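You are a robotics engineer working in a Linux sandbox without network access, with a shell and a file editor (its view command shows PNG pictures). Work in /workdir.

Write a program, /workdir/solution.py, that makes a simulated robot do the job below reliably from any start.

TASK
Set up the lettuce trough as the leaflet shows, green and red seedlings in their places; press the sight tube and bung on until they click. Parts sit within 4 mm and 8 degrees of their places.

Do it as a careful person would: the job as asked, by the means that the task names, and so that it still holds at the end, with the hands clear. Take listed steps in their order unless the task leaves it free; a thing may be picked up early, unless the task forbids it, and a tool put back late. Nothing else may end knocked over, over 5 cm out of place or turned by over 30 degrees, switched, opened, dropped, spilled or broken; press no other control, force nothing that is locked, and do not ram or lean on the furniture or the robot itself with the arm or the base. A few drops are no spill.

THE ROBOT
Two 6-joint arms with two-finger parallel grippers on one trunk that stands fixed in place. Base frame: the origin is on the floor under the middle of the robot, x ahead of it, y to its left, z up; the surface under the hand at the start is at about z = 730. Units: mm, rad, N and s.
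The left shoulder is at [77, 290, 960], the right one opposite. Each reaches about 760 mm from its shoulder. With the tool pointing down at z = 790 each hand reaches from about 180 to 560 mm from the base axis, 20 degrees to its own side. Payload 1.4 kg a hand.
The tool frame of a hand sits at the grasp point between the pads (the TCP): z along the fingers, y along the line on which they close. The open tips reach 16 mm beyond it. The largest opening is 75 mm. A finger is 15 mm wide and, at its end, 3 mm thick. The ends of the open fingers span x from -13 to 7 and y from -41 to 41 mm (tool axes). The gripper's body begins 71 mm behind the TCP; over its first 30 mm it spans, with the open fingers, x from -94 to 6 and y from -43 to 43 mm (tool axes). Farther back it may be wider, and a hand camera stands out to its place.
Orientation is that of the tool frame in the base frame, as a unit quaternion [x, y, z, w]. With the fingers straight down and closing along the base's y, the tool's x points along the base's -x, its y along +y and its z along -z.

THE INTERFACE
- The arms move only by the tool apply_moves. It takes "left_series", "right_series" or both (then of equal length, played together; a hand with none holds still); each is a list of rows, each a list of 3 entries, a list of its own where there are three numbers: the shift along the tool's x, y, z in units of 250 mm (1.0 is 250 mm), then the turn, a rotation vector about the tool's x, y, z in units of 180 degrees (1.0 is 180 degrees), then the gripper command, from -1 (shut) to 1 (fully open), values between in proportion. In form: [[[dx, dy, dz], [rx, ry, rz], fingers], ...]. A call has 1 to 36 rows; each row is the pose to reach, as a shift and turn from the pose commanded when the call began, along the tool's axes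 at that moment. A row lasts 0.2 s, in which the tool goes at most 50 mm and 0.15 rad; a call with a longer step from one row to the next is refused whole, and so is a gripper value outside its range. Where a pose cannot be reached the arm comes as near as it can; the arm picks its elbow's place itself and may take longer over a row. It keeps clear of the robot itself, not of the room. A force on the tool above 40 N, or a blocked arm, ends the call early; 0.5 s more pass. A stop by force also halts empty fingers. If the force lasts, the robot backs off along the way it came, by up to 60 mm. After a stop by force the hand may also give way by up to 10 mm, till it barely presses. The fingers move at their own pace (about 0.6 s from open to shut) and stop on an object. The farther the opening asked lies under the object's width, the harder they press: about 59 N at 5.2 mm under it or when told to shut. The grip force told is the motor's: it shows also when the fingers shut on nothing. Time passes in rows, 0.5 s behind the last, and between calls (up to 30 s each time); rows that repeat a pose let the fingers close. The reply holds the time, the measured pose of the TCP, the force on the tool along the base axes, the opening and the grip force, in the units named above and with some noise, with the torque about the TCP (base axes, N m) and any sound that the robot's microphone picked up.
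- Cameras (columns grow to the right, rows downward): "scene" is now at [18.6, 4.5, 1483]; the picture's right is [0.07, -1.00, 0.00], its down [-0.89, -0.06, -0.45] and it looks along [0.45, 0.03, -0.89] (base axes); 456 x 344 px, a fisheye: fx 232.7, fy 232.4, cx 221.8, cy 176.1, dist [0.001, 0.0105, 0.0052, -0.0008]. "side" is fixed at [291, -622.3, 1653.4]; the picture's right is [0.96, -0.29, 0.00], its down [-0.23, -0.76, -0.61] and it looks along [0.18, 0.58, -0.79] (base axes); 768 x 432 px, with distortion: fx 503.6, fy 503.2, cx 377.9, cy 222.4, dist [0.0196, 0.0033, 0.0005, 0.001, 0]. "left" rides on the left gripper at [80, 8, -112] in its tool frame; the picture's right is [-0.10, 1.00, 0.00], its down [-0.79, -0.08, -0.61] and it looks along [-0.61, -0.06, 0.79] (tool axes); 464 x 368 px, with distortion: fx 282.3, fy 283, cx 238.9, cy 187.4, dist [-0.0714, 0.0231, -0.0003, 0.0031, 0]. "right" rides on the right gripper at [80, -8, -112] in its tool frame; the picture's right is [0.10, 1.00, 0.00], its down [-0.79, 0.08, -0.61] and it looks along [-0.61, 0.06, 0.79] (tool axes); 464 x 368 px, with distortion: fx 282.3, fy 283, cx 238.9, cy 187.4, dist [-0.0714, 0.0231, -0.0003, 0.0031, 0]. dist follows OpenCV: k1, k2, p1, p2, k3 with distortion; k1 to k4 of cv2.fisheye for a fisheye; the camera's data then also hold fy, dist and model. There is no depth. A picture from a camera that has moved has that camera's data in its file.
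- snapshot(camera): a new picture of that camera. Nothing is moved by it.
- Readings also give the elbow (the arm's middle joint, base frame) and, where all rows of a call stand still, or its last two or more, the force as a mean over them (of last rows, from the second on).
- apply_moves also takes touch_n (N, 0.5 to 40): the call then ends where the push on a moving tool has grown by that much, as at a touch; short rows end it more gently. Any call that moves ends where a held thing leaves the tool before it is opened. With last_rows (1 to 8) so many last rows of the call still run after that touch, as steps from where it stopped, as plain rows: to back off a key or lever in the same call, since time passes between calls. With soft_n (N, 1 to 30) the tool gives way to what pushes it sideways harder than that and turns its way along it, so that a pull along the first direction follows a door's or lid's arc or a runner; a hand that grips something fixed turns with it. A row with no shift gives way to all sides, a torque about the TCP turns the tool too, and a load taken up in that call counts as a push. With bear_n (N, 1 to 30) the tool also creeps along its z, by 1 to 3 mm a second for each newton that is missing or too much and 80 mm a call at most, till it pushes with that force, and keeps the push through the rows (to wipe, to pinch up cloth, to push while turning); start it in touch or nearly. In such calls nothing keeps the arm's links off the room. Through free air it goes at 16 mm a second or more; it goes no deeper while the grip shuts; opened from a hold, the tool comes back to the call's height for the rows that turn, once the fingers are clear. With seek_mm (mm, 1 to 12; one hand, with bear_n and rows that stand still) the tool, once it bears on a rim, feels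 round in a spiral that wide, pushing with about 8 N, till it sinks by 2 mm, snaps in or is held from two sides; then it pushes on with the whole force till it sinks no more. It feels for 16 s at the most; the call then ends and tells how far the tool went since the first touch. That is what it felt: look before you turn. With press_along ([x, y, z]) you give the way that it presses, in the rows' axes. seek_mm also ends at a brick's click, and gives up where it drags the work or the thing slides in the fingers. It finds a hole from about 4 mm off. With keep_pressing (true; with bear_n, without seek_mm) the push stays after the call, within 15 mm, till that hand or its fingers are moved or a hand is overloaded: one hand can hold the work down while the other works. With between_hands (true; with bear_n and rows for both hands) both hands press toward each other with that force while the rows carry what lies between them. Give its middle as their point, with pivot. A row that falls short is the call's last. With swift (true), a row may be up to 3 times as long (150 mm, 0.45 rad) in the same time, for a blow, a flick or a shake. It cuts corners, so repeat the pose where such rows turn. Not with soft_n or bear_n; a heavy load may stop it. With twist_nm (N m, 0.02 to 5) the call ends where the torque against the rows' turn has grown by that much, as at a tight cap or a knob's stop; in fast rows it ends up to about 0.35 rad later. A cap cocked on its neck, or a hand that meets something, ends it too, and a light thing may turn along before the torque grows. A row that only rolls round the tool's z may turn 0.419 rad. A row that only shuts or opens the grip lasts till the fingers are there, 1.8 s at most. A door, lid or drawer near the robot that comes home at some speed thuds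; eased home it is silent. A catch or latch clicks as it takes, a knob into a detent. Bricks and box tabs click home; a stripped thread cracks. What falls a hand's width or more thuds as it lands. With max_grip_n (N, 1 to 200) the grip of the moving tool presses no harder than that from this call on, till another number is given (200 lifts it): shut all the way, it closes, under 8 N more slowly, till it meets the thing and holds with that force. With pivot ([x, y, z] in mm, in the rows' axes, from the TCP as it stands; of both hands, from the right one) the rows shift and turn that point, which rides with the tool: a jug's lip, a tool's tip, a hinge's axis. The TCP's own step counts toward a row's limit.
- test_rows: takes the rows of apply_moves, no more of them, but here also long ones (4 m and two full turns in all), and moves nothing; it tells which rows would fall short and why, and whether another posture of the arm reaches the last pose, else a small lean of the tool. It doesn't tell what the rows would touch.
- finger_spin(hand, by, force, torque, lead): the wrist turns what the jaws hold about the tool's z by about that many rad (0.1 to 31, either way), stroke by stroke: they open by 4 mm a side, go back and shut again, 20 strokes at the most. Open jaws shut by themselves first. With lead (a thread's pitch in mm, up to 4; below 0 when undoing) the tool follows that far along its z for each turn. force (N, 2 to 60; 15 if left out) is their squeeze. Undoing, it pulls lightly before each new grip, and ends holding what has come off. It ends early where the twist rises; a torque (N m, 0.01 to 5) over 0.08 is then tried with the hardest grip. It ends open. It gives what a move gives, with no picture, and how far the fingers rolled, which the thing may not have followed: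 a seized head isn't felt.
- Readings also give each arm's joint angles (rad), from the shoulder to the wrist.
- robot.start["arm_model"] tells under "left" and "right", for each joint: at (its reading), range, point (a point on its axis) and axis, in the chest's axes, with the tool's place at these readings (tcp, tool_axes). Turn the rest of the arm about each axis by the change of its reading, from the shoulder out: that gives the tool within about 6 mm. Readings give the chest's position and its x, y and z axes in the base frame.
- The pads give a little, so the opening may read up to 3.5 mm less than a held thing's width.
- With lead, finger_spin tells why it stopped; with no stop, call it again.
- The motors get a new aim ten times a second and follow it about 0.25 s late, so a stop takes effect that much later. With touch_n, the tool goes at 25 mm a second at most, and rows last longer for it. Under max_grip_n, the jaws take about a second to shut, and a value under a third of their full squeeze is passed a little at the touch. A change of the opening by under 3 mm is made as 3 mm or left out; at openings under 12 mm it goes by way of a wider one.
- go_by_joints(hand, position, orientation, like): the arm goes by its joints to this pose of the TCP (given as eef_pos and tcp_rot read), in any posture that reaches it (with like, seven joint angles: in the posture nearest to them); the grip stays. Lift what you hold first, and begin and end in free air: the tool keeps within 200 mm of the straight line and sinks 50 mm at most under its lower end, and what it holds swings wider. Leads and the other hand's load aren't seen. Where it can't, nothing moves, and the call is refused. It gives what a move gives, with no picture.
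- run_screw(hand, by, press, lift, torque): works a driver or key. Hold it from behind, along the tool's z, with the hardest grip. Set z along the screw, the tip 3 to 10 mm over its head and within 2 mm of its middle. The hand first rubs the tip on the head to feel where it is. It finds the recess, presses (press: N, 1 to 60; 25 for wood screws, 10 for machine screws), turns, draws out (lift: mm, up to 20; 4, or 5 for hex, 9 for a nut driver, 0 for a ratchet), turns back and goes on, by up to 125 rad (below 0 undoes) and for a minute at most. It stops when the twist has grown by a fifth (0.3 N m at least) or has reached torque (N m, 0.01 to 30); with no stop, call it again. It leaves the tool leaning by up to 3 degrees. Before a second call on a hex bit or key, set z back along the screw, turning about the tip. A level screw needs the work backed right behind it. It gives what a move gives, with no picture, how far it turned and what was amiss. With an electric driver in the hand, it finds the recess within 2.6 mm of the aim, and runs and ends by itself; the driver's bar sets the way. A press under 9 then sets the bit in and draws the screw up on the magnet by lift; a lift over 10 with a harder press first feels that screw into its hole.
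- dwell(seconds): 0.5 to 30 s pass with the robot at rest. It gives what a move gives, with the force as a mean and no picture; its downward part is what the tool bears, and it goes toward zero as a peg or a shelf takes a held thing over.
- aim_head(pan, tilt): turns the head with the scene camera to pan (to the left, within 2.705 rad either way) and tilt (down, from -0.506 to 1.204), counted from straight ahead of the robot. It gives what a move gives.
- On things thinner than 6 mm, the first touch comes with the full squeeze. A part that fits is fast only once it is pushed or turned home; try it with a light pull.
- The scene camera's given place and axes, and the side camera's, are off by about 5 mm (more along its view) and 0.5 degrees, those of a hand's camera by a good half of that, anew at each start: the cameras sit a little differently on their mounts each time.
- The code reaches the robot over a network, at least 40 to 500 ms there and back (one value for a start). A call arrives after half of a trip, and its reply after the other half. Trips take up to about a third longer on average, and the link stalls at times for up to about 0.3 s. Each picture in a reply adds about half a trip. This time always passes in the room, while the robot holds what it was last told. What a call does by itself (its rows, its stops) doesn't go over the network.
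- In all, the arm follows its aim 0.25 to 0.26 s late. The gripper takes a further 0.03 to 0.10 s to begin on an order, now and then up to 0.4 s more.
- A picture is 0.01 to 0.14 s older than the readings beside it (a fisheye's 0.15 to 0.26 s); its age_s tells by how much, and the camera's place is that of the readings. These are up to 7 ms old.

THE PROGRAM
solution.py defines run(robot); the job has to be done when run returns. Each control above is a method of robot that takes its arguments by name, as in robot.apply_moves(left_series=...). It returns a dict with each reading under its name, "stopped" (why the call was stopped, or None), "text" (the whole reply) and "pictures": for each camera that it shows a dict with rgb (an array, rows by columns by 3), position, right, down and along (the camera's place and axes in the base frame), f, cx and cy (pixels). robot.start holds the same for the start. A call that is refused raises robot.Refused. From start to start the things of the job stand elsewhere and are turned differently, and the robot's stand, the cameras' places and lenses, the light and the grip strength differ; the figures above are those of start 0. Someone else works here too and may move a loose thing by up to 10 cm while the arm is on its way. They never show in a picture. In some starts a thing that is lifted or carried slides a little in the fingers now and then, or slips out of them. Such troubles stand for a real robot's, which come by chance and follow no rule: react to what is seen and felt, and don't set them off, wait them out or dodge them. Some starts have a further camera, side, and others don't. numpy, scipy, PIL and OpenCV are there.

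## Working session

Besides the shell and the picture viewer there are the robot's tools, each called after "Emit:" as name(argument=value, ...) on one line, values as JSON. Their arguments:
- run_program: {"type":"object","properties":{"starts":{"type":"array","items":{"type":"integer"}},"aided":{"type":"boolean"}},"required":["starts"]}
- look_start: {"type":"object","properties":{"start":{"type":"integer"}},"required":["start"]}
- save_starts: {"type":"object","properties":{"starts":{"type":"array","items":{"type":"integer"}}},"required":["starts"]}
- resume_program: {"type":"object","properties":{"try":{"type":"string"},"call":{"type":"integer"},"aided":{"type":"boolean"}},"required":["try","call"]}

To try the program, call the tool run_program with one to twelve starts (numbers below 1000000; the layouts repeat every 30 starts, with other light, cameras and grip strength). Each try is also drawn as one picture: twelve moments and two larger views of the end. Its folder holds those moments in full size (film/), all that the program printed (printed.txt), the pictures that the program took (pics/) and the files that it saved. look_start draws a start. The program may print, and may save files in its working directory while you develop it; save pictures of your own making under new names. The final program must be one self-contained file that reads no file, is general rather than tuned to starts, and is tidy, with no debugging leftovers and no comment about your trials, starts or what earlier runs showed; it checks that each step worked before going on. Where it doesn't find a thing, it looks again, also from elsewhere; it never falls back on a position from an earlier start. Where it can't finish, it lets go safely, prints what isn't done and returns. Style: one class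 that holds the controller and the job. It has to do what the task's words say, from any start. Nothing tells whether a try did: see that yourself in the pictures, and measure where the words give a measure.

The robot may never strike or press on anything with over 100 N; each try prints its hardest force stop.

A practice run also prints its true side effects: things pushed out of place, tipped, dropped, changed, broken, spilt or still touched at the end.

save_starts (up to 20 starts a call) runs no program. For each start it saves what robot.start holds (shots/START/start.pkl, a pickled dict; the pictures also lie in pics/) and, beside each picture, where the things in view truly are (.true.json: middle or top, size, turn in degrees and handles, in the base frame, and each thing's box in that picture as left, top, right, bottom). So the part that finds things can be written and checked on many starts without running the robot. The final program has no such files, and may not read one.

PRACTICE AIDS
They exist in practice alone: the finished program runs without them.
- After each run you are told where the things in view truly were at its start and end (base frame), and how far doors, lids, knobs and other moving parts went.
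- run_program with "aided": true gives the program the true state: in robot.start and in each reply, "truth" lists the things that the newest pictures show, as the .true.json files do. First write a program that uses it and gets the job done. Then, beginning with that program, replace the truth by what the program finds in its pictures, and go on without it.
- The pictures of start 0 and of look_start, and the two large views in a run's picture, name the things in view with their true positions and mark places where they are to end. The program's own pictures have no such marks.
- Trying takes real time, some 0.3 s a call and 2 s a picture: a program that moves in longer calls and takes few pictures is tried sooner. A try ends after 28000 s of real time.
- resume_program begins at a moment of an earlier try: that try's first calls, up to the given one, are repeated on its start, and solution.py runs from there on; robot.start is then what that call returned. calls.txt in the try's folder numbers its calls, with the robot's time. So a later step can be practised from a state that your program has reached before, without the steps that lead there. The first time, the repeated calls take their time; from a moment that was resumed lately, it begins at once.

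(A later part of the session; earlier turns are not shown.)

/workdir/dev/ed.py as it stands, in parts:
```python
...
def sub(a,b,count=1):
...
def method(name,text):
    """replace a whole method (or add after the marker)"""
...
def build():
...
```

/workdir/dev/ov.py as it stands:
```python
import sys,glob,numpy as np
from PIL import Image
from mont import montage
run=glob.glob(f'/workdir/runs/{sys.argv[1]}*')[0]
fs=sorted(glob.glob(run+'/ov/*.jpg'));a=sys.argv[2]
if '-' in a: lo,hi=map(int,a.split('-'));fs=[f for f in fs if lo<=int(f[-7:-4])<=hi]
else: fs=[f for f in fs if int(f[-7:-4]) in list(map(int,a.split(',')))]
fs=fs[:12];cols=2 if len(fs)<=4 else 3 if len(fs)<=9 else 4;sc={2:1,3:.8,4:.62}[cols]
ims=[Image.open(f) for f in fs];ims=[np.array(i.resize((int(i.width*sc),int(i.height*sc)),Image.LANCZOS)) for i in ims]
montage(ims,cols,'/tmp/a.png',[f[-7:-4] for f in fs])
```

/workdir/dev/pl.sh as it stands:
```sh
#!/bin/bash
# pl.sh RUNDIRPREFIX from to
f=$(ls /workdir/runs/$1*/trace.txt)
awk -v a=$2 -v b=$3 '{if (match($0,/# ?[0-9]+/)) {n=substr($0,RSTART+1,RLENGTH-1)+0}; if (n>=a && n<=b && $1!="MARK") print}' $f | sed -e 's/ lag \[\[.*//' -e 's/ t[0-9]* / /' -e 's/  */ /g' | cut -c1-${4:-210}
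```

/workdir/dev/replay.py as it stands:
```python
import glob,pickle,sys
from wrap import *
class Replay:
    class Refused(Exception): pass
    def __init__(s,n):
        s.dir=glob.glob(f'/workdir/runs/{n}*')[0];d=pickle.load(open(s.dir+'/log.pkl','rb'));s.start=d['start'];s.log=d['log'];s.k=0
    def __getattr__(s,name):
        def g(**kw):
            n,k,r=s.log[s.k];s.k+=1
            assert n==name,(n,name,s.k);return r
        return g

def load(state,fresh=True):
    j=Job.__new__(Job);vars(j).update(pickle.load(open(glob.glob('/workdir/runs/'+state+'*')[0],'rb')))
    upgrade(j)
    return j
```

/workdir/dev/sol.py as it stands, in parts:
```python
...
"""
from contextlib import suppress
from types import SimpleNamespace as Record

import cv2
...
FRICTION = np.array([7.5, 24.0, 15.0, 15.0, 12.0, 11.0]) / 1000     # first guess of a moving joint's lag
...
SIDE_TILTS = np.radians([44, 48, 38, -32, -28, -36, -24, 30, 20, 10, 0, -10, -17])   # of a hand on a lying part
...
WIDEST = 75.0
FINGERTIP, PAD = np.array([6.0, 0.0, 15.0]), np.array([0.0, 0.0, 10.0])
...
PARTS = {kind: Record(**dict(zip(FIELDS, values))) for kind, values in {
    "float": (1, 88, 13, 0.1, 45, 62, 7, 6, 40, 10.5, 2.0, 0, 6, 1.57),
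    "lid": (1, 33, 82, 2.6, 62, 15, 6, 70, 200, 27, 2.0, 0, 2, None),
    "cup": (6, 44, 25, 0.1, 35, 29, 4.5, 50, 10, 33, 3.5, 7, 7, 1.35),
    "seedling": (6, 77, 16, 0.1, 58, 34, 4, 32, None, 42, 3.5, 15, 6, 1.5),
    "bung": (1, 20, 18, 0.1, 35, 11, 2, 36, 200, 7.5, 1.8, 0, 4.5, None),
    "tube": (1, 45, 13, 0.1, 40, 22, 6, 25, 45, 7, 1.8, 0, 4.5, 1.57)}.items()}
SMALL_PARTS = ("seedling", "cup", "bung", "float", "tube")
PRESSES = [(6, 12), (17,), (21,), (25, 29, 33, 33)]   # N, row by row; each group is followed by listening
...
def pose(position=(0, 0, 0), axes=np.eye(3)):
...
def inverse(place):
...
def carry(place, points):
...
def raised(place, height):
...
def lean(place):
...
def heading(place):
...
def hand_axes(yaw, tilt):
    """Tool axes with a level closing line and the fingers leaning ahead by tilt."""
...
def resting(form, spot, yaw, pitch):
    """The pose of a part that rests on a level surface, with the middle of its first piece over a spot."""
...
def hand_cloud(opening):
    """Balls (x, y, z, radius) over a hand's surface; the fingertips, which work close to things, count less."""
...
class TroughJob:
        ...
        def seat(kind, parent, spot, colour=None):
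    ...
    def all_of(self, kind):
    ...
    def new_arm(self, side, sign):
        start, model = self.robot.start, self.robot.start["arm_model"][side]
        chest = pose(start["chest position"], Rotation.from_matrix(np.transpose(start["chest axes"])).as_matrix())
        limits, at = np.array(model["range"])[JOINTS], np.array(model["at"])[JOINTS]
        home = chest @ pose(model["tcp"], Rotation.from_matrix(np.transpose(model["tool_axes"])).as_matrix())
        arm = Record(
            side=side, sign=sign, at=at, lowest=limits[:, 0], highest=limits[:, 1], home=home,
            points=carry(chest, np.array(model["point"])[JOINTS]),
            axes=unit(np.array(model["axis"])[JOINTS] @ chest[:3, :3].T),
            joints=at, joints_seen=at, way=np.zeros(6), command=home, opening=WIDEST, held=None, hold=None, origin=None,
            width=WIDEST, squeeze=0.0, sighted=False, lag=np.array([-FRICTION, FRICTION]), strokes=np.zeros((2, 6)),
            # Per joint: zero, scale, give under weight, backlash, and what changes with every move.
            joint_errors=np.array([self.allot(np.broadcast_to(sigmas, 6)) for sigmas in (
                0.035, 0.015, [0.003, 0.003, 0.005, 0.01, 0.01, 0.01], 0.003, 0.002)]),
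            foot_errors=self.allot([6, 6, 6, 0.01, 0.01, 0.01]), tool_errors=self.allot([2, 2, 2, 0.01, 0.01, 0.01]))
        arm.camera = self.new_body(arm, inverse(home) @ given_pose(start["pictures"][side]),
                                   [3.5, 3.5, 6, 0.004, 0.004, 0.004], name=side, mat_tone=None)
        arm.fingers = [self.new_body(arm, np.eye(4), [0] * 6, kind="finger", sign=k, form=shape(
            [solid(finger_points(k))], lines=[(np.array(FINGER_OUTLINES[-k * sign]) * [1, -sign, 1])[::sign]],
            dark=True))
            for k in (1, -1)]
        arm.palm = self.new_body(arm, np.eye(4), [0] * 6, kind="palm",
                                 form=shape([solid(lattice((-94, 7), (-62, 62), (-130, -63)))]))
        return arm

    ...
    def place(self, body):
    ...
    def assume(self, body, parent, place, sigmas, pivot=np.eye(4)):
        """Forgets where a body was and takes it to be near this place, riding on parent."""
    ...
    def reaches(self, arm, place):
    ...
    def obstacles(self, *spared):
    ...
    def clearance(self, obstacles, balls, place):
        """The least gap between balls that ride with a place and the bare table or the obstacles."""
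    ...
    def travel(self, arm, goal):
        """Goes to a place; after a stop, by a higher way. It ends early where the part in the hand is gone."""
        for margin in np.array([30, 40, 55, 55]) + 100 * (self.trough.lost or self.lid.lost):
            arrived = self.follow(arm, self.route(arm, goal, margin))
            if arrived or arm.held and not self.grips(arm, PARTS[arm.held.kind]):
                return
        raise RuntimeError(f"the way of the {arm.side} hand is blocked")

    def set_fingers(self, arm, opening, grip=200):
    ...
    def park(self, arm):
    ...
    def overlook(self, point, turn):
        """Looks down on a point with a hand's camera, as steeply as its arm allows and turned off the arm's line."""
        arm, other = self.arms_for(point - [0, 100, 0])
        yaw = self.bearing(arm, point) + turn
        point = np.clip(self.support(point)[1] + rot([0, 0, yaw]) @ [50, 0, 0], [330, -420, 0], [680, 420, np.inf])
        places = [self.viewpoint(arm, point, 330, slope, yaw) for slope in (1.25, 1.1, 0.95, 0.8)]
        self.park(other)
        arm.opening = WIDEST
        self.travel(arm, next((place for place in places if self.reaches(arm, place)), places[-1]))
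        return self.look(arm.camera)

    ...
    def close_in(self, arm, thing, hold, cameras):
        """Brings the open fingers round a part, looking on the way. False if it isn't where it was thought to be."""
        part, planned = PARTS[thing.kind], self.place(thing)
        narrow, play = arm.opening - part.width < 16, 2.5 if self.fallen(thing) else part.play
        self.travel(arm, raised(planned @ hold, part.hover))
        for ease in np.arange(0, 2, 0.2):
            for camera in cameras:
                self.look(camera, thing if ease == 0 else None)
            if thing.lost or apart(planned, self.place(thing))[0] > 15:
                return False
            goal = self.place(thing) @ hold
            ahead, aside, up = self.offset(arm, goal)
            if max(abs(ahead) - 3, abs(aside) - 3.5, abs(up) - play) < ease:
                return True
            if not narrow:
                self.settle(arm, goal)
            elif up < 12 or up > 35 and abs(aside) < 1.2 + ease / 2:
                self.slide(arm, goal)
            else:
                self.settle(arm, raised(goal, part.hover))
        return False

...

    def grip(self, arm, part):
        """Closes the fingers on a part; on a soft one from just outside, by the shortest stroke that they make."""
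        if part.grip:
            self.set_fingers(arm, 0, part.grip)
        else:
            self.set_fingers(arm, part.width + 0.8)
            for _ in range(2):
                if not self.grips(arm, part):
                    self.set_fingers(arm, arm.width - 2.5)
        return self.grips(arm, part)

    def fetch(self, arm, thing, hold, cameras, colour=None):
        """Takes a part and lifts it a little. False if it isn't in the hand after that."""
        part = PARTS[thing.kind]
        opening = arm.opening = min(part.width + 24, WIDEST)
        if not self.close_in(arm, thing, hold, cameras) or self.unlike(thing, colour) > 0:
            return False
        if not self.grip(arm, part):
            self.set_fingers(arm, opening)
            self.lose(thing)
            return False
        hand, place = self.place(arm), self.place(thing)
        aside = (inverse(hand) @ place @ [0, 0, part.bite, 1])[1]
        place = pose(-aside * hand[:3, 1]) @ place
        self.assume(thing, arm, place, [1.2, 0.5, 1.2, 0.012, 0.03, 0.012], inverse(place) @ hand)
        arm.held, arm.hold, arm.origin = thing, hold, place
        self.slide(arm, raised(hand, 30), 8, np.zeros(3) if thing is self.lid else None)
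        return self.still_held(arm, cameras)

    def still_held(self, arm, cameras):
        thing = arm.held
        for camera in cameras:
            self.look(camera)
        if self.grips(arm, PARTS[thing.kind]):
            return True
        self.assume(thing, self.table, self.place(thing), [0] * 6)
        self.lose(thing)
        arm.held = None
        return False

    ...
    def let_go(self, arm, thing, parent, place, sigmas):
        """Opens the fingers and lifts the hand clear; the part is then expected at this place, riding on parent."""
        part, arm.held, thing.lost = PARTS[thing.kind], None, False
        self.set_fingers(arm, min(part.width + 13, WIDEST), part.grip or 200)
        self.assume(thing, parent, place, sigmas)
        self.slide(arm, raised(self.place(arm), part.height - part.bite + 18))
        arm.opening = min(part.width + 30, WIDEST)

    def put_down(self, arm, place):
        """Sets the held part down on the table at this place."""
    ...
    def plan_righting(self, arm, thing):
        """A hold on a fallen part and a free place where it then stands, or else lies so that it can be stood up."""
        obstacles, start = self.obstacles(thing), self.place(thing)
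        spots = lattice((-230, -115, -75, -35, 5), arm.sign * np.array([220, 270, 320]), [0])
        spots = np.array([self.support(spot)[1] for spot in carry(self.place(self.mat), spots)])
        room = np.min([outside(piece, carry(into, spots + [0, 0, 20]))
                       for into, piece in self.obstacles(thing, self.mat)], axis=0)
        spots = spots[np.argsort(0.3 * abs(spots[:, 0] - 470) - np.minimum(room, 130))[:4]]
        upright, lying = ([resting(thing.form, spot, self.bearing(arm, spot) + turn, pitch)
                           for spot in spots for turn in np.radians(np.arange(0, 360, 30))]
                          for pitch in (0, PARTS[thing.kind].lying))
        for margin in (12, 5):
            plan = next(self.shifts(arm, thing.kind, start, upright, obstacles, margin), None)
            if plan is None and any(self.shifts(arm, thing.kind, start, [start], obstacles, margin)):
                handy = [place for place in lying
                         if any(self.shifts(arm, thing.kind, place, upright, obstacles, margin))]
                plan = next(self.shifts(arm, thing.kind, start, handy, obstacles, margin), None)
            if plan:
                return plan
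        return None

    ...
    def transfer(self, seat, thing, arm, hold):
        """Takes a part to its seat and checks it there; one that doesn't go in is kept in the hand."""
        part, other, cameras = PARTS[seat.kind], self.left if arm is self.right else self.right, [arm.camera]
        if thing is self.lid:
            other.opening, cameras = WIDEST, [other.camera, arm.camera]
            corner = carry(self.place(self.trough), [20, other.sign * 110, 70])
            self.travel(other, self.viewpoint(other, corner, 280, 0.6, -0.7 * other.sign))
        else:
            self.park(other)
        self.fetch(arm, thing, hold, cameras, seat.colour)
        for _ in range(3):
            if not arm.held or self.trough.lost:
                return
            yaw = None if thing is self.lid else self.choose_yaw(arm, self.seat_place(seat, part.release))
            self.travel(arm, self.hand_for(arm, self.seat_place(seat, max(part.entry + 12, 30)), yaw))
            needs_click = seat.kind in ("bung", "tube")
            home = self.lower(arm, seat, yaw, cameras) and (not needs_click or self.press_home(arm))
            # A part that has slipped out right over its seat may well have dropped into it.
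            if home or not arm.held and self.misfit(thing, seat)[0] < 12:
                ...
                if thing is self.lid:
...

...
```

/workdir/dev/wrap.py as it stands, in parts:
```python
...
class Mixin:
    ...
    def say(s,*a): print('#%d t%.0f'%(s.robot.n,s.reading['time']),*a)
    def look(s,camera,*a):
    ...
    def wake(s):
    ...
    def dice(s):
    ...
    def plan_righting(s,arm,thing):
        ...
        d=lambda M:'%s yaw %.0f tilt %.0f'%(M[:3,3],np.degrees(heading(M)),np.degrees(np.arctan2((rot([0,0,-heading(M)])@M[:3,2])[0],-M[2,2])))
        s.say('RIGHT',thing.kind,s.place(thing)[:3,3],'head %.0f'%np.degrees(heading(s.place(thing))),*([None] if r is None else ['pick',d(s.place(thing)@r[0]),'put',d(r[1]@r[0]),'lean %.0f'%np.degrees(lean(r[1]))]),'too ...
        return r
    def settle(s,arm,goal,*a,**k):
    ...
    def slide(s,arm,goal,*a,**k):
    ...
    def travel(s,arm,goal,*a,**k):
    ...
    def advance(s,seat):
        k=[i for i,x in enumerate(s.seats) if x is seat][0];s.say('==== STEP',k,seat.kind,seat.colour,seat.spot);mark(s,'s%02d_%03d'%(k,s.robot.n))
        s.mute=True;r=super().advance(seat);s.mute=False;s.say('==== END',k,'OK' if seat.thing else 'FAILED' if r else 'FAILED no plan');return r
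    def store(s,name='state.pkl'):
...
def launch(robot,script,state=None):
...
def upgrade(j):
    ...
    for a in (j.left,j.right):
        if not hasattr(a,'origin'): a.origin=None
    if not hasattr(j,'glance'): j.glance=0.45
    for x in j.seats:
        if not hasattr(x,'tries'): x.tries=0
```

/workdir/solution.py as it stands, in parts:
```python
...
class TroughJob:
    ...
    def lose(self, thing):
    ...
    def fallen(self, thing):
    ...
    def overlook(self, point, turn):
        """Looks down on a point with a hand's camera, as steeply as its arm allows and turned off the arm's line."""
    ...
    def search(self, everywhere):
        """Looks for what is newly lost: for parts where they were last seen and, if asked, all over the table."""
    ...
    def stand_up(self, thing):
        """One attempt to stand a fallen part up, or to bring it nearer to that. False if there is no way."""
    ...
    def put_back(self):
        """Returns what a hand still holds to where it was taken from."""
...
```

```bash
cd /workdir/dev; ./pl.sh 052_start45 280 296 200; python3 - <<'E'
import pickle,glob
L=pickle.load(open(glob.glob('/workdir/runs/052_start45')[0]+'/log.pkl','rb'))['log']
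for n in (286,287,288,289,290,291):
    name,kw,r=L[n-1]
    print(n,name,[(t['name'][:9],t['centre'],t['tilt']) for t in r.get('truth',[]) if ('seedling' in t['name'] and t['centre'][2]<810) or 'tube' in t['name']])
E
```

```text
#280 look right jump [ 0.2 -0.1 -0.5] 0.1 | seedling true [42. 31. 79.] tilt 0 err [ 1.7 -0. 0.1] lean 0.2
#280 leaves {'red': 0.01, 'green': 0.66}
#280 ==== END 9 OK
#280 ==== STEP 10 seedling green [-44. 108. -21.]
#280 PLAN seedling [ 539.5 -277.8 740.1] yaw 3 tilt 35 room 21 real 868
#281 travel right [ 535.8 -278. 847.8] off [ 0.2 -1.9 -0.3] w 56.5
#282 look right jump [1.1 0.5 0. ] 0.2 | seedling true [ 57. -311. 38.] tilt 0 err [2.4 0. 0.5] lean 0.0
#283 settle right off [-1. -0.6 0.3] ang 0.3
#284 look right jump [ 1. -0.5 0.5] 0.1 seed14:0.64 | seedling true [ 57. -311. 38.] tilt 0 err [2.4 0. 0.5] lean 0.0
#285 fingers (32.8,) w 32.3 f 0.0
#286 fingers (29.799999999999997,) w 30.2 f 4.4
#287 slide right off [-0.2 -1.1 -1.8] F [-0.4, 1.2, -1.1] w 30.2
#288 look right jump [ 0.5 0.2 -0.8] 0.3 seed39:1.00 | seedling true [ 57. -312. 66.] tilt 0 err [ 2.4 -0.3 0.3] lean 0.9
 # 289 TEXT ['stopped in row 6 (right hand): the held thing left the tool; the commanded pose is now the measured one']
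#289 travel right [432.4 138.4 885.3] off [-250.5 -350.1 26.9] w 29.4
#290 look right jump [-0.1 -0.4 -1.4] 0.2 seed37:0.24 | seedling true [ 56. -386. 38.] tilt 0 err [ 4.8 73.8 120.3] lean 0.7
#290 misfit seedling [ 102.6 -421.1 79.1] lean 0.6 
#290 ==== END 10 FAILED
#291 travel right [ 507. -293.3 909.1] off [-0.2 0.7 2.3] w 75.0
#292 look right jump [0.3 0.7 0.9] 0.1 fing57:1.00 fing66:0.68 
#292 sweep seedling 1034 6.7s 0.97(559,-262 h14 p85) 0.91(612,-249 h-165 p85) 0.89(539,-201 h0 p0) 0.89(541,-353 h0 p0) 0.87(610,-251 h-165 p85)
#292 sweep seedling 120 0.6s 0.94(558,-263 h14 p85) 0.83(610,-250 h-165 p85) 0.79(612,-249 h-165 p85) 0.78(558,-263 h14 p85) 0.76(558,-257 h0 p85)
#293 travel right [ 519.4 -239.4 909.4] off [-0.5 -1.5 2.4] w 75.0
#294 look right jump [ 1.4 -0.5 0.5] 0.3 trou14:0.57 fing63:1.00 fing66:1.00 
#294 sweep seedling 90 0.4s 0.91(558,-262 h14 p85) 0.83(558,-262 h14 p85) 0.79(558,-262 h14 p85) 0.76(558,-262 h14 p85) 0.76(609,-247 h-165 p85)
#294 adopt seedling [ 559.7 -260.4 753.6] lean 86 head 11 True ev 27 1.00 votes 0.05 0.41 TRUE tilt 86 err [3.4 0.7 1.3]
#294 ==== STEP 10 seedling green [-44. 108. -21.]
#294 PLAN seedling [ 539.1 -353. 740.4] yaw -6 tilt 32 room 39 real 917
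#295 travel right [ 536.2 -352.7 848.3] off [ 1.1 1.1 -0.8] w 55.9
#296 look right jump [ 0.5 0.8 -0.8] 0.1 | seedling true [ 56. -386. 38.] tilt 0 err [ 3. -0.1 0.5] lean 0.0
286 apply_moves [('green let', [536.0, -279.0, 778.0], 0), ('red lettu', [455.0, -352.0, 777.0], 0), ('green let', [535.0, -353.0, 777.0], 0), ('red lettu', [537.0, -203.0, 777.0], 0), ('sight tub', [636.0, -279.0, 762.0], 0)]
287 apply_moves [('green let', [536.0, -279.0, 805.0], 0), ('red lettu', [455.0, -352.0, 777.0], 0), ('green let', [535.0, -353.0, 777.0], 0), ('red lettu', [537.0, -203.0, 777.0], 0), ('sight tub', [636.0, -279.0, 762.0], 0)]
288 snapshot [('green let', [536.0, -279.0, 805.0], 0), ('red lettu', [455.0, -352.0, 777.0], 0), ('green let', [535.0, -353.0, 777.0], 0), ('red lettu', [537.0, -203.0, 777.0], 0), ('sight tub', [636.0, -279.0, 762.0], 0)]
289 apply_moves [('green let', [594.0, -254.0, 755.0], 86), ('red lettu', [455.0, -352.0, 777.0], 0), ('green let', [535.0, -353.0, 777.0], 0), ('red lettu', [537.0, -203.0, 777.0], 0), ('sight tub', [675.0, -297.0, 751.0], 89)]
290 snapshot [('green let', [594.0, -254.0, 755.0], 86), ('red lettu', [455.0, -352.0, 777.0], 0), ('green let', [535.0, -353.0, 777.0], 0), ('red lettu', [537.0, -203.0, 777.0], 0), ('sight tub', [675.0, -296.0, 751.0], 90)]
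291 apply_moves [('green let', [594.0, -254.0, 755.0], 86), ('red lettu', [455.0, -352.0, 777.0], 0), ('green let', [535.0, -353.0, 777.0], 0), ('red lettu', [537.0, -203.0, 777.0], 0), ('sight tub', [675.0, -296.0, 751.0], 90)]
```

```bash
cd /workdir/dev; python3 ov.py 047_start23 404-416; ls ../runs/047_start23/ov | tail -12
```

```text
385.jpg
392.jpg
395.jpg
397.jpg
400.jpg
403.jpg
405.jpg
407.jpg
409.jpg
411.jpg
413.jpg
415.jpg
```

View /tmp/a.png

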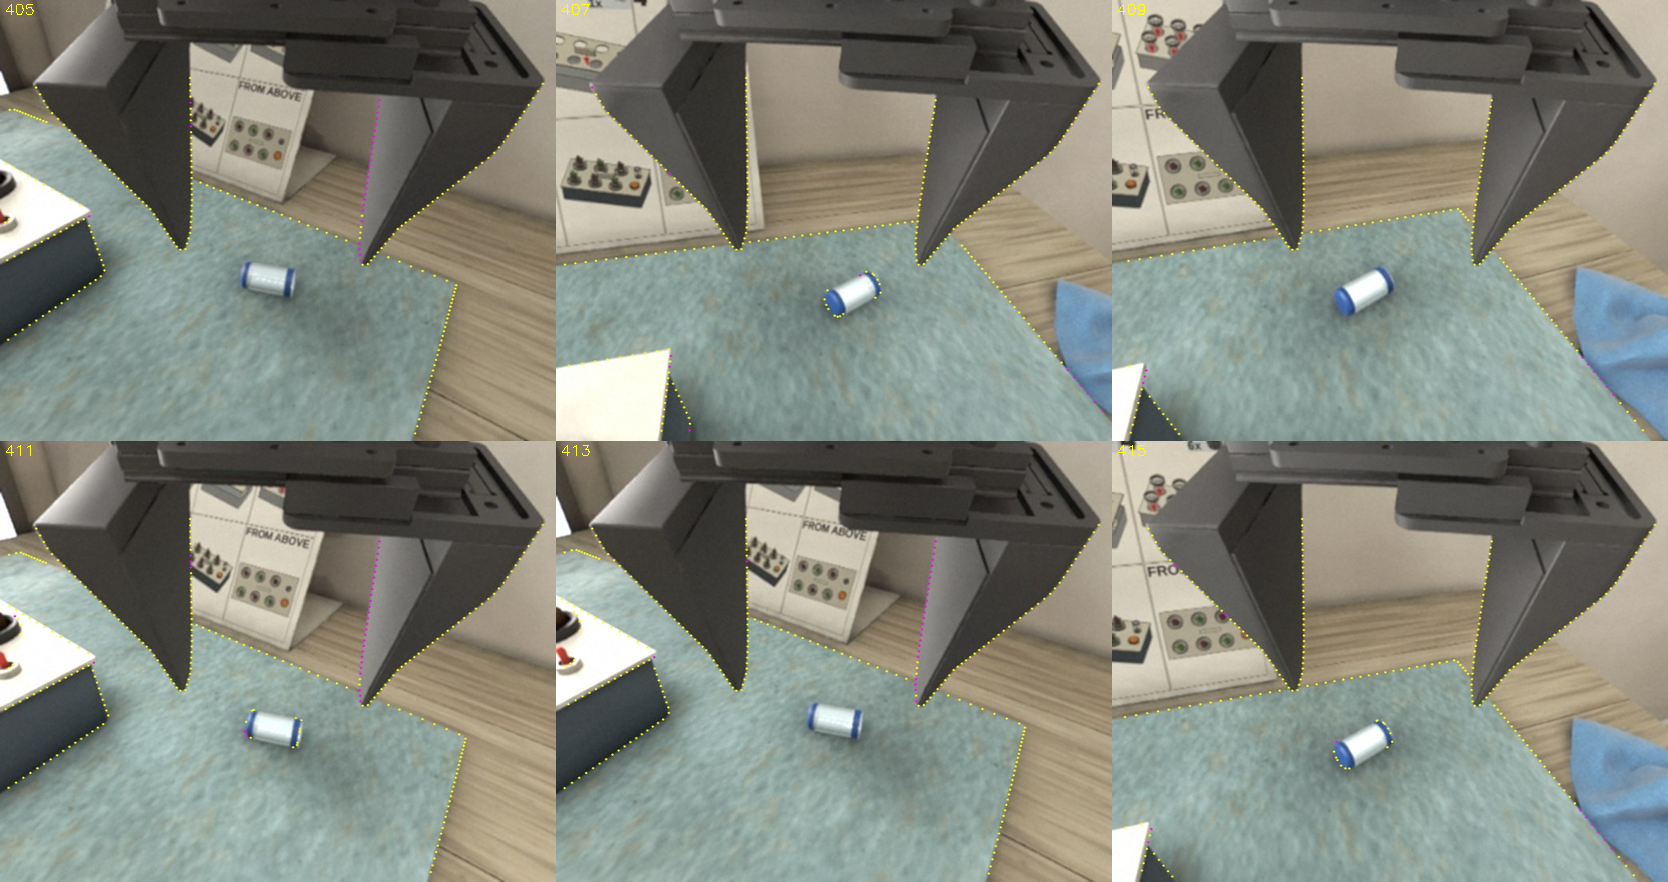

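```bash
cd /workdir/dev; cp -r src bak/src_054; python3 - <<'E'
from ed import *
sub('''SMALL_PARTS = (''','''# Holds on a lying part: how far along it, the width there, and the closing line's turn from straight across.
# The first serves to stand the part up, the others only to fetch it nearer.
LYING_HOLDS = {"seedling": [(41, 32, 0)], "cup": [(36, 50, 0)], "tube": [(29, 25, 0), (22.5, 45, np.pi / 2)],
               "float": [(69, 6, 0), (16, 26, 0)] + [(60, 6, turn) for turn in (0.4, -0.4, 0.8, -0.8)]}
SMALL_PARTS = (''')
sub('''from contextlib import suppress
''','''from contextlib import suppress
from itertools import product
''')
sub("width=WIDEST, squeeze=0.0, sighted=False, lag=np.array([-FRICTION, FRICTION]), strokes=np.zeros((2, 6)),",
    "span=WIDEST, width=WIDEST, squeeze=0.0, sighted=False,\n            lag=np.array([-FRICTION, FRICTION]), strokes=np.zeros((2, 6)),")
sub("narrow, play = arm.opening - part.width < 16,","narrow, play = arm.opening - arm.span < 16,")
method('grips','''
    def grips(self, arm):
        return arm.squeeze > 1 and max(arm.span - 6, 2) < arm.width < arm.span + 4
''')
method('grip','''
    def grip(self, arm, part):
        """Closes the fingers on a part; on a soft one from just outside, by the shortest stroke that they make."""
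        if part.grip:
            self.set_fingers(arm, 0, part.grip)
        else:
            self.set_fingers(arm, arm.span + 0.8)
            for _ in range(2):
                if not self.grips(arm):
                    self.set_fingers(arm, arm.width - 2.5)
        return self.grips(arm)
''')
sub('''    def fetch(self, arm, thing, hold, cameras, colour=None):
        """Takes a part and lifts it a little. False if it isn't in the hand after that."""
        part = PARTS[thing.kind]
        opening = arm.opening = min(part.width + 24, WIDEST)
''','''    def fetch(self, arm, thing, hold, span, cameras, colour=None):
        """Takes a part, span wide at that hold, and lifts it a little. False if it isn't in the hand after that."""
        opening = arm.opening = min(span + 24, WIDEST)
        arm.span = span
''')
sub("if not self.grip(arm, part):","if not self.grip(arm, PARTS[thing.kind]):")
sub("aside = (inverse(hand) @ place @ [0, 0, part.bite, 1])[1]","aside = carry(inverse(hand) @ place @ hold, FINGERTIP)[1]")
sub("        if self.grips(arm, PARTS[thing.kind]):","        if self.grips(arm):")
sub("not self.grips(arm, PARTS[arm.held.kind]):","not self.grips(arm):")
sub("self.set_fingers(arm, min(part.width + 13, WIDEST), part.grip or 200)","self.set_fingers(arm, min(arm.span + 13, WIDEST), part.grip or 200)")
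sub("arm.opening = min(part.width + 30, WIDEST)","arm.opening = min(arm.span + 30, WIDEST)")
sub("self.fetch(arm, thing, hold, cameras, seat.colour)","self.fetch(arm, thing, hold, part.width, cameras, seat.colour)")
method('shifts','''
    def shifts(self, arm, ways, start, targets, obstacles, margin):
        """Each hold, its span and a target by which the arm can move a lying part, with that margin to all else."""
        def fits(hand):
            return self.clearance(obstacles, balls, hand) > margin and \\
                self.reaches(arm, hand) and self.reaches(arm, raised(hand, 60))

        for along, span, turn in ways:
            balls, point = hand_cloud(min(span + 24, WIDEST)), carry(start, [0, 0, along])
            for tilt, yaw in product(SIDE_TILTS, heading(start) + turn + np.array([0, np.pi])):
                hand = pose(point - hand_axes(yaw, tilt) @ PAD, hand_axes(yaw, tilt))
                if fits(hand):
                    hold = inverse(start) @ hand
                    yield from ((hold, span, target) for target in targets if fits(target @ hold))
''')
sub("        obstacles, start = self.obstacles(thing), self.place(thing)\n","        obstacles, start, ways = self.obstacles(thing), self.place(thing), LYING_HOLDS[thing.kind]\n")
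sub('''            plan = next(self.shifts(arm, thing.kind, start, upright, obstacles, margin), None)
            if plan is None and any(self.shifts(arm, thing.kind, start, [start], obstacles, margin)):
                handy = [place for place in lying
                         if any(self.shifts(arm, thing.kind, place, upright, obstacles, margin))]
                plan = next(self.shifts(arm, thing.kind, start, handy, obstacles, margin), None)
''','''            plan = next(self.shifts(arm, ways[:1], start, upright, obstacles, margin), None)
            if plan is None and any(self.shifts(arm, ways, start, [start], obstacles, margin)):
                handy = [place for place in lying if any(self.shifts(arm, ways[:1], place, upright, obstacles, margin))]
                plan = next(self.shifts(arm, ways, start, handy, obstacles, margin), None)
''')
sub('''            self.park(other)
            if self.fetch(arm, thing, plan[0], [arm.camera]):
                self.put_down(arm, plan[1])
''','''            hold, span, target = plan
            self.park(other)
            if self.fetch(arm, thing, hold, span, [arm.camera]):
                self.put_down(arm, target)
''')
build()
s=open('wrap.py').read()
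s=s.replace("['pick',d(s.place(thing)@r[0]),'put',d(r[1]@r[0]),'lean %.0f'%np.degrees(lean(r[1]))]","['span',r[1],'pick',d(s.place(thing)@r[0]),'put',d(r[2]@r[0]),'lean %.0f head %.0f'%(np.degrees(lean(r[2])),np.degrees(heading(r[2])))]")
s=s.replace("        if not hasattr(a,'origin'): a.origin=None\n","        if not hasattr(a,'origin'): a.origin=None\n        if not hasattr(a,'span'): a.span=75\n")
open('wrap.py','w').write(s)
E
awk 'length>120' sol.py; cat > t_right.py <<'E'
from replay import *
class R: n=0
for state,kind,spots in (('053_start38/s00','float',[(620,-160),(660,-200),(700,-200)]),('053_start38/s15','tube',[(640,-275),(690,-280),(725,-280)])):
    j=load(state);j.robot=R
    th=[t for t in j.all_of(kind) if not t.seated][0]
    for x,y in spots:
        for yaw in range(0,360,30):
            P=resting(th.form,np.array([x,y,j.place(j.table)[2,3]]),np.radians(yaw),PARTS[kind].lying)
            if kind=='tube': P=pose(20*P[:3,2])@P
            j.assume(th,j.table,P,[0]*6);j.plan_righting(j.right,th)
E
timeout 560 python3 t_right.py | sed -e 's/  */ /g' -e 's/^#0 t[0-9]* RIGHT //' | cut -c1-170
```

```text
float [ 604.8 -160. 746.5] head -0 span 6 pick [ 666.8 -160. 753.8] yaw -0 tilt 44 put [ 337. -187.4 744.8] yaw 103 tilt 44 lean 90 head 103 took 3.2
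float [ 606.8 -167.6 746.5] head 30 span 26 pick [ 616.3 -162.1 755.2] yaw 30 tilt 30 put [ 348.6 -237.1 746.2] yaw 103 tilt 30 lean 90 head 103 took 3.4
float [ 612.4 -173.2 746.5] head 60 None took 0.5
float [ 620. -175.2 746.5] head 90 None took 0.3
float [ 627.6 -173.2 746.5] head 120 None took 0.3
float [ 633.2 -167.6 746.5] head 150 None took 0.5
float [ 635.2 -160. 746.5] head 180 span 26 pick [ 614.3 -160. 755.2] yaw -0 tilt 30 put [ 346.3 -227.4 746.2] yaw -77 tilt 30 lean 90 head 103 took 2.9
float [ 633.2 -152.4 746.5] head -150 span 26 pick [ 615. -162.9 755.2] yaw 30 tilt 30 put [ 346.3 -227.4 746.2] yaw -77 tilt 30 lean 90 head 103 took 2.9
float [ 627.6 -146.8 746.5] head -120 span 6 pick [ 594.3 -199.6 756. ] yaw 14 tilt 20 put [ 303.2 -216.9 747. ] yaw -63 tilt 20 lean 90 head 163 took 3.3
float [ 620. -144.8 746.5] head -90 span 6 pick [ 617.5 -207.1 756. ] yaw 44 tilt 20 put [ 303.2 -216.9 747. ] yaw -63 tilt 20 lean 90 head 163 took 3.6
float [ 612.4 -146.8 746.5] head -60 span 6 pick [ 635.6 -197.1 753.8] yaw -14 tilt 44 put [ 331.2 -269.7 744.8] yaw -61 tilt 44 lean 90 head -107 took 3.8
float [ 606.8 -152.4 746.5] head -30 span 6 pick [ 651.9 -181.5 753.8] yaw -7 tilt 44 put [ 333.9 -268.9 744.8] yaw -84 tilt 44 lean 90 head -107 took 3.3
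float [ 644.8 -200. 746.5] head -0 span 6 pick [ 699.6 -205.3 753.3] yaw 46 tilt 48 put [ 331. -269.3 744.3] yaw -61 tilt 48 lean 90 head -107 took 4.0
float [ 646.8 -207.6 746.5] head 30 span 6 pick [ 694.3 -183.6 753.3] yaw 53 tilt 48 put [ 353.4 -270.6 744.3] yaw -54 tilt 48 lean 90 head -77 took 3.5
float [ 652.4 -213.2 746.5] head 60 span 26 pick [ 657.3 -204.7 754.4] yaw 60 tilt 38 put [ 348.8 -238.3 745.4] yaw 103 tilt 38 lean 90 head 103 took 3.2
float [ 660. -215.2 746.5] head 90 span 6 pick [ 657.3 -161.6 753.8] yaw 67 tilt 44 put [ 336.3 -196.3 744.8] yaw 80 tilt 44 lean 90 head 103 took 3.5
float [ 667.6 -213.2 746.5] head 120 span 6 pick [ 632.1 -157.1 753.8] yaw -37 tilt 44 put [ 333.4 -183.8 744.8] yaw -54 tilt 44 lean 90 head 103 took 3.1
float [ 673.2 -207.6 746.5] head 150 span 6 pick [ 616.3 -177. 755.2] yaw -7 tilt 30 put [ 334.5 -185.4 746.2] yaw -54 tilt 30 lean 90 head 103 took 3.2
float [ 675.2 -200. 746.5] head 180 span 6 pick [ 602.8 -200. 756. ] yaw -0 tilt 20 put [ 344.9 -242. 797. ] yaw -107 tilt -70 lean 0 head 73 took 0.4
float [ 673.2 -192.4 746.5] head -150 span 6 pick [ 610.5 -228.6 756. ] yaw 30 tilt 20 put [ 344.9 -242. 797. ] yaw -107 tilt -70 lean 0 head 73 took 0.4
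float [ 667.6 -186.8 746.5] head -120 span 26 pick [ 656.5 -206. 754.4] yaw 60 tilt 38 put [ 346. -226.3 745.4] yaw -77 tilt 38 lean 90 head 103 took 2.7
float [ 660. -184.8 746.5] head -90 None took 0.7
float [ 652.4 -186.8 746.5] head -60 span 6 pick [ 676.8 -234.6 753.8] yaw -37 tilt 44 put [ 333.9 -268.9 744.8] yaw -84 tilt 44 lean 90 head -107 took 3.4
float [ 646.8 -192.4 746.5] head -30 span 6 pick [ 700.1 -223.2 753.3] yaw -30 tilt 48 put [ 337.1 -187.9 744.3] yaw 103 tilt 48 lean 90 head 103 took 3.1
float [ 684.8 -200. 746.5] head -0 None took 1.6
float [ 686.8 -207.6 746.5] head 30 None took 1.6
float [ 692.4 -213.2 746.5] head 60 span 6 pick [ 716.4 -165.7 753.3] yaw 37 tilt 48 put [ 336.2 -196.7 744.3] yaw 80 tilt 48 lean 90 head 103 took 4.0
float [ 700. -215.2 746.5] head 90 span 6 pick [ 695. -160.1 753.8] yaw 44 tilt 44 put [ 333.7 -195.3 744.8] yaw 57 tilt 44 lean 90 head 103 took 4.2
float [ 707.6 -213.2 746.5] head 120 None took 1.3
float [ 713.2 -207.6 746.5] head 150 span 6 pick [ 654.4 -176.8 753.8] yaw -7 tilt 44 put [ 333.4 -183.8 744.8] yaw -54 tilt 44 lean 90 head 103 took 3.3
float [ 715.2 -200. 746.5] head 180 span 6 pick [ 641.3 -200. 755.2] yaw -0 tilt 30 put [ 345.1 -241.3 798.6] yaw -107 tilt -60 lean 0 head 73 took 0.5
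float [ 713.2 -192.4 746.5] head -150 span 6 pick [ 654.4 -223.2 753.8] yaw 7 tilt 44 put [ 299.5 -215.5 744.8] yaw -40 tilt 44 lean 90 head 163 took 3.5
float [ 707.6 -186.8 746.5] head -120 None took 1.1
float [ 700. -184.8 746.5] head -90 None took 1.5
float [ 692.4 -186.8 746.5] head -60 None took 1.6
float [ 686.8 -192.4 746.5] head -30 span 6 pick [ 731.6 -224.4 753.3] yaw 16 tilt 48 put [ 331. -269.3 744.3] yaw -61 tilt 48 lean 90 head -107 took 4.3
tube [ 617.3 -275. 752.3] head -0 span 25 pick [ 639.4 -275. 759.5] yaw -0 tilt 44 put [ 452.3 -302.2 759.5] yaw 62 tilt 44 lean 90 head 62 took 3.7
tube [ 620.4 -286.3 752.3] head 30 span 45 pick [ 638.4 -272.6 761.9] yaw 120 tilt -17 put [ 473.8 -267.4 761.9] yaw -28 tilt -17 lean 90 head -118 took 3.9
tube [ 628.7 -294.6 752.3] head 60 span 25 pick [ 640.5 -274.1 760.8] yaw -120 tilt -32 put [ 453.1 -300.7 760.8] yaw -118 tilt -32 lean 90 head 62 took 3.3
tube [ 640. -297.7 752.3] head 90 span 45 pick [ 633.1 -275.2 759.5] yaw -0 tilt 44 put [ 446.3 -298.5 759.5] yaw -28 tilt 44 lean 90 head 62 took 4.2
tube [ 651.3 -294.6 752.3] head 120 span 25 pick [ 634.2 -264.9 760.8] yaw 120 tilt -32 put [ 453.4 -284.2 774.3] yaw 2 tilt 58 lean 0 head 2 took 0.0
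tube [ 659.6 -286.3 752.3] head 150 span 45 pick [ 638.7 -277.6 761.9] yaw -120 tilt -17 put [ 473.8 -267.4 761.9] yaw -28 tilt -17 lean 90 head -118 took 3.9
tube [ 662.7 -275. 752.3] head 180 span 25 pick [ 626.7 -275. 759.5] yaw -0 tilt 44 put [ 458.5 -290.3 776. ] yaw -118 tilt -46 lean 0 head 62 took 0.4
tube [ 659.6 -263.7 752.3] head -150 span 45 pick [ 638.7 -272.4 761.9] yaw 120 tilt -17 put [ 455.1 -303.1 761.9] yaw -28 tilt -17 lean 90 head 62 took 4.0
tube [ 651.3 -255.4 752.3] head -120 span 25 pick [ 634.2 -285.1 760.8] yaw -120 tilt -32 put [ 453.4 -284.2 774.3] yaw 2 tilt 58 lean 0 head 2 took 0.0
tube [ 640. -252.3 752.3] head -90 span 45 pick [ 633.1 -274.8 759.5] yaw -0 tilt 44 put [ 475.2 -267.3 759.5] yaw -58 tilt 44 lean 90 head -148 took 4.3
tube [ 628.7 -255.4 752.3] head -60 span 25 pick [ 640.5 -275.9 760.8] yaw 120 tilt -32 put [ 453.1 -300.7 760.8] yaw -118 tilt -32 lean 90 head 62 took 3.3
tube [ 620.4 -263.7 752.3] head -30 span 45 pick [ 638.4 -277.4 761.9] yaw -120 tilt -17 put [ 455.1 -303.1 761.9] yaw -28 tilt -17 lean 90 head 62 took 3.8
tube [ 667.3 -280. 752.3] head -0 span 25 pick [ 689.4 -280. 759.5] yaw -0 tilt 44 put [ 452.3 -302.2 759.5] yaw 62 tilt 44 lean 90 head 62 took 3.7
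tube [ 670.4 -291.3 752.3] head 30 span 25 pick [ 689.5 -280.3 759.5] yaw 30 tilt 44 put [ 452.3 -302.2 759.5] yaw 62 tilt 44 lean 90 head 62 took 3.7
tube [ 678.7 -299.6 752.3] head 60 span 45 pick [ 683.9 -276.7 759.5] yaw -30 tilt 44 put [ 446.3 -298.5 759.5] yaw -28 tilt 44 lean 90 head 62 took 4.0
tube [ 690. -302.7 752.3] head 90 span 45 pick [ 683.1 -280.2 759.5] yaw -0 tilt 44 put [ 446.3 -298.5 759.5] yaw -28 tilt 44 lean 90 head 62 took 4.1
tube [ 701.3 -299.6 752.3] head 120 span 45 pick [ 684.1 -283.6 759.5] yaw 30 tilt 44 put [ 446.3 -298.5 759.5] yaw -28 tilt 44 lean 90 head 62 took 4.0
tube [ 709.6 -291.3 752.3] head 150 span 25 pick [ 678.5 -273.4 759.5] yaw -30 tilt 44 put [ 458.5 -290.3 776. ] yaw -118 tilt -46 lean 0 head 62 took 0.3
tube [ 712.7 -280. 752.3] head 180 span 25 pick [ 676.7 -280. 759.5] yaw -0 tilt 44 put [ 458.5 -290.3 776. ] yaw -118 tilt -46 lean 0 head 62 took 0.3
tube [ 709.6 -268.7 752.3] head -150 span 25 pick [ 678.5 -286.6 759.5] yaw 30 tilt 44 put [ 458.5 -290.3 776. ] yaw -118 tilt -46 lean 0 head 62 took 0.3
tube [ 701.3 -260.4 752.3] head -120 span 45 pick [ 684.1 -276.4 759.5] yaw -30 tilt 44 put [ 475.2 -267.3 759.5] yaw -58 tilt 44 lean 90 head -148 took 4.0
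tube [ 690. -257.3 752.3] head -90 span 45 pick [ 683.1 -279.8 759.5] yaw -0 tilt 44 put [ 475.2 -267.3 759.5] yaw -58 tilt 44 lean 90 head -148 took 4.0
tube [ 678.7 -260.4 752.3] head -60 span 45 pick [ 683.9 -283.3 759.5] yaw 30 tilt 44 put [ 475.2 -267.3 759.5] yaw -58 tilt 44 lean 90 head -148 took 3.9
tube [ 670.4 -268.7 752.3] head -30 span 25 pick [ 689.5 -279.7 759.5] yaw -30 tilt 44 put [ 452.3 -302.2 759.5] yaw 62 tilt 44 lean 90 head 62 took 3.6
tube [ 702.3 -280. 752.3] head -0 span 25 pick [ 724.4 -280. 759.5] yaw -0 tilt 44 put [ 452.3 -302.2 759.5] yaw 62 tilt 44 lean 90 head 62 took 3.6
tube [ 705.4 -291.3 752.3] head 30 span 25 pick [ 724. -280.5 759. ] yaw 30 tilt 48 put [ 452.1 -302.6 759. ] yaw 62 tilt 48 lean 90 head 62 took 3.6
tube [ 713.7 -299.6 752.3] head 60 span 45 pick [ 718.5 -276.4 759. ] yaw -30 tilt 48 put [ 445.9 -298.3 759. ] yaw -28 tilt 48 lean 90 head 62 took 4.0
tube [ 725. -302.7 752.3] head 90 span 45 pick [ 718.1 -280.2 759.5] yaw -0 tilt 44 put [ 446.3 -298.5 759.5] yaw -28 tilt 44 lean 90 head 62 took 4.1
tube [ 736.3 -299.6 752.3] head 120 span 45 pick [ 718.6 -283.9 759. ] yaw 30 tilt 48 put [ 445.9 -298.3 759. ] yaw -28 tilt 48 lean 90 head 62 took 4.0
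tube [ 744.6 -291.3 752.3] head 150 span 25 pick [ 713.5 -273.4 759.5] yaw -30 tilt 44 put [ 458.5 -290.3 776. ] yaw -118 tilt -46 lean 0 head 62 took 0.3
tube [ 747.7 -280. 752.3] head 180 span 25 pick [ 711.7 -280. 759.5] yaw -0 tilt 44 put [ 458.5 -290.3 776. ] yaw -118 tilt -46 lean 0 head 62 took 0.3
tube [ 744.6 -268.7 752.3] head -150 span 25 pick [ 713.5 -286.6 759.5] yaw 30 tilt 44 put [ 458.5 -290.3 776. ] yaw -118 tilt -46 lean 0 head 62 took 0.3
tube [ 736.3 -260.4 752.3] head -120 span 45 pick [ 718.6 -276.1 759. ] yaw -30 tilt 48 put [ 475. -266.9 759. ] yaw -58 tilt 48 lean 90 head -148 took 4.0
tube [ 725. -257.3 752.3] head -90 span 45 pick [ 718.1 -279.8 759.5] yaw -0 tilt 44 put [ 475.2 -267.3 759.5] yaw -58 tilt 44 lean 90 head -148 took 4.1
tube [ 713.7 -260.4 752.3] head -60 span 45 pick [ 718.5 -283.6 759. ] yaw 30 tilt 48 put [ 475. -266.9 759. ] yaw -58 tilt 48 lean 90 head -148 took 4.1
tube [ 705.4 -268.7 752.3] head -30 span 25 pick [ 724. -279.5 759. ] yaw -30 tilt 48 put [ 452.1 -302.6 759. ] yaw 62 tilt 48 lean 90 head 62 took 3.7
```

```bash
cd /workdir/dev; cat > stub_knock.py <<'E'
import sys
sys.path.insert(0,'/workdir/dev')
from wrap import *
def knock(j,thing,angle,height):
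    arm=j.right;j.park(j.left)
    d=np.array([np.cos(angle),np.sin(angle),0]);r=4 if thing.kind=='float' else 12
    axes=hand_axes(0,.6);at=lambda s:pose(carry(j.place(thing),[0,0,height])+s*d-axes@[0,0,13],axes)
    arm.opening=75;j.travel(arm,raised(at(0),60));j.look(arm.camera,thing)
    j.set_fingers(arm,0);j.settle(arm,raised(at(-r-24),60));j.settle(arm,at(-r-24));j.slide(arm,at(8),8)
    j.slide(arm,raised(j.place(arm),60));arm.opening=75;j.lose(thing);j.say('INJECT knock',thing.kind,'%.0f'%np.degrees(angle))
def truth(j,kind):
    j.overlook(j.place(j.all_of(kind)[0])[:3,3],0)
    j.say('SUM',[(t['name'],t['centre'],t['tilt']) for t in j.robot.truth if kind in t['name']])
def script(j):
    j.wake();j.search(True)
    for kind,height in (('tube',38),('float',72)):
        thing=j.all_of(kind)[0]
        angle=j.dice().uniform(-np.pi,np.pi) if kind=='tube' else j.dice().uniform(-2.2,2.2)
        knock(j,thing,angle,height)
        for k in range(6):
            j.search(False)
            if thing.lost: j.say('FAILED lost');j.lose(thing);continue
            if not j.fallen(thing): break
            if not j.stand_up(thing): j.say('FAILED no plan');break
            j.put_back()
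        truth(j,kind)
def run(robot): launch(robot,script)
E
cp stub_knock.py ../solution.py
```

```text
(no output)
```

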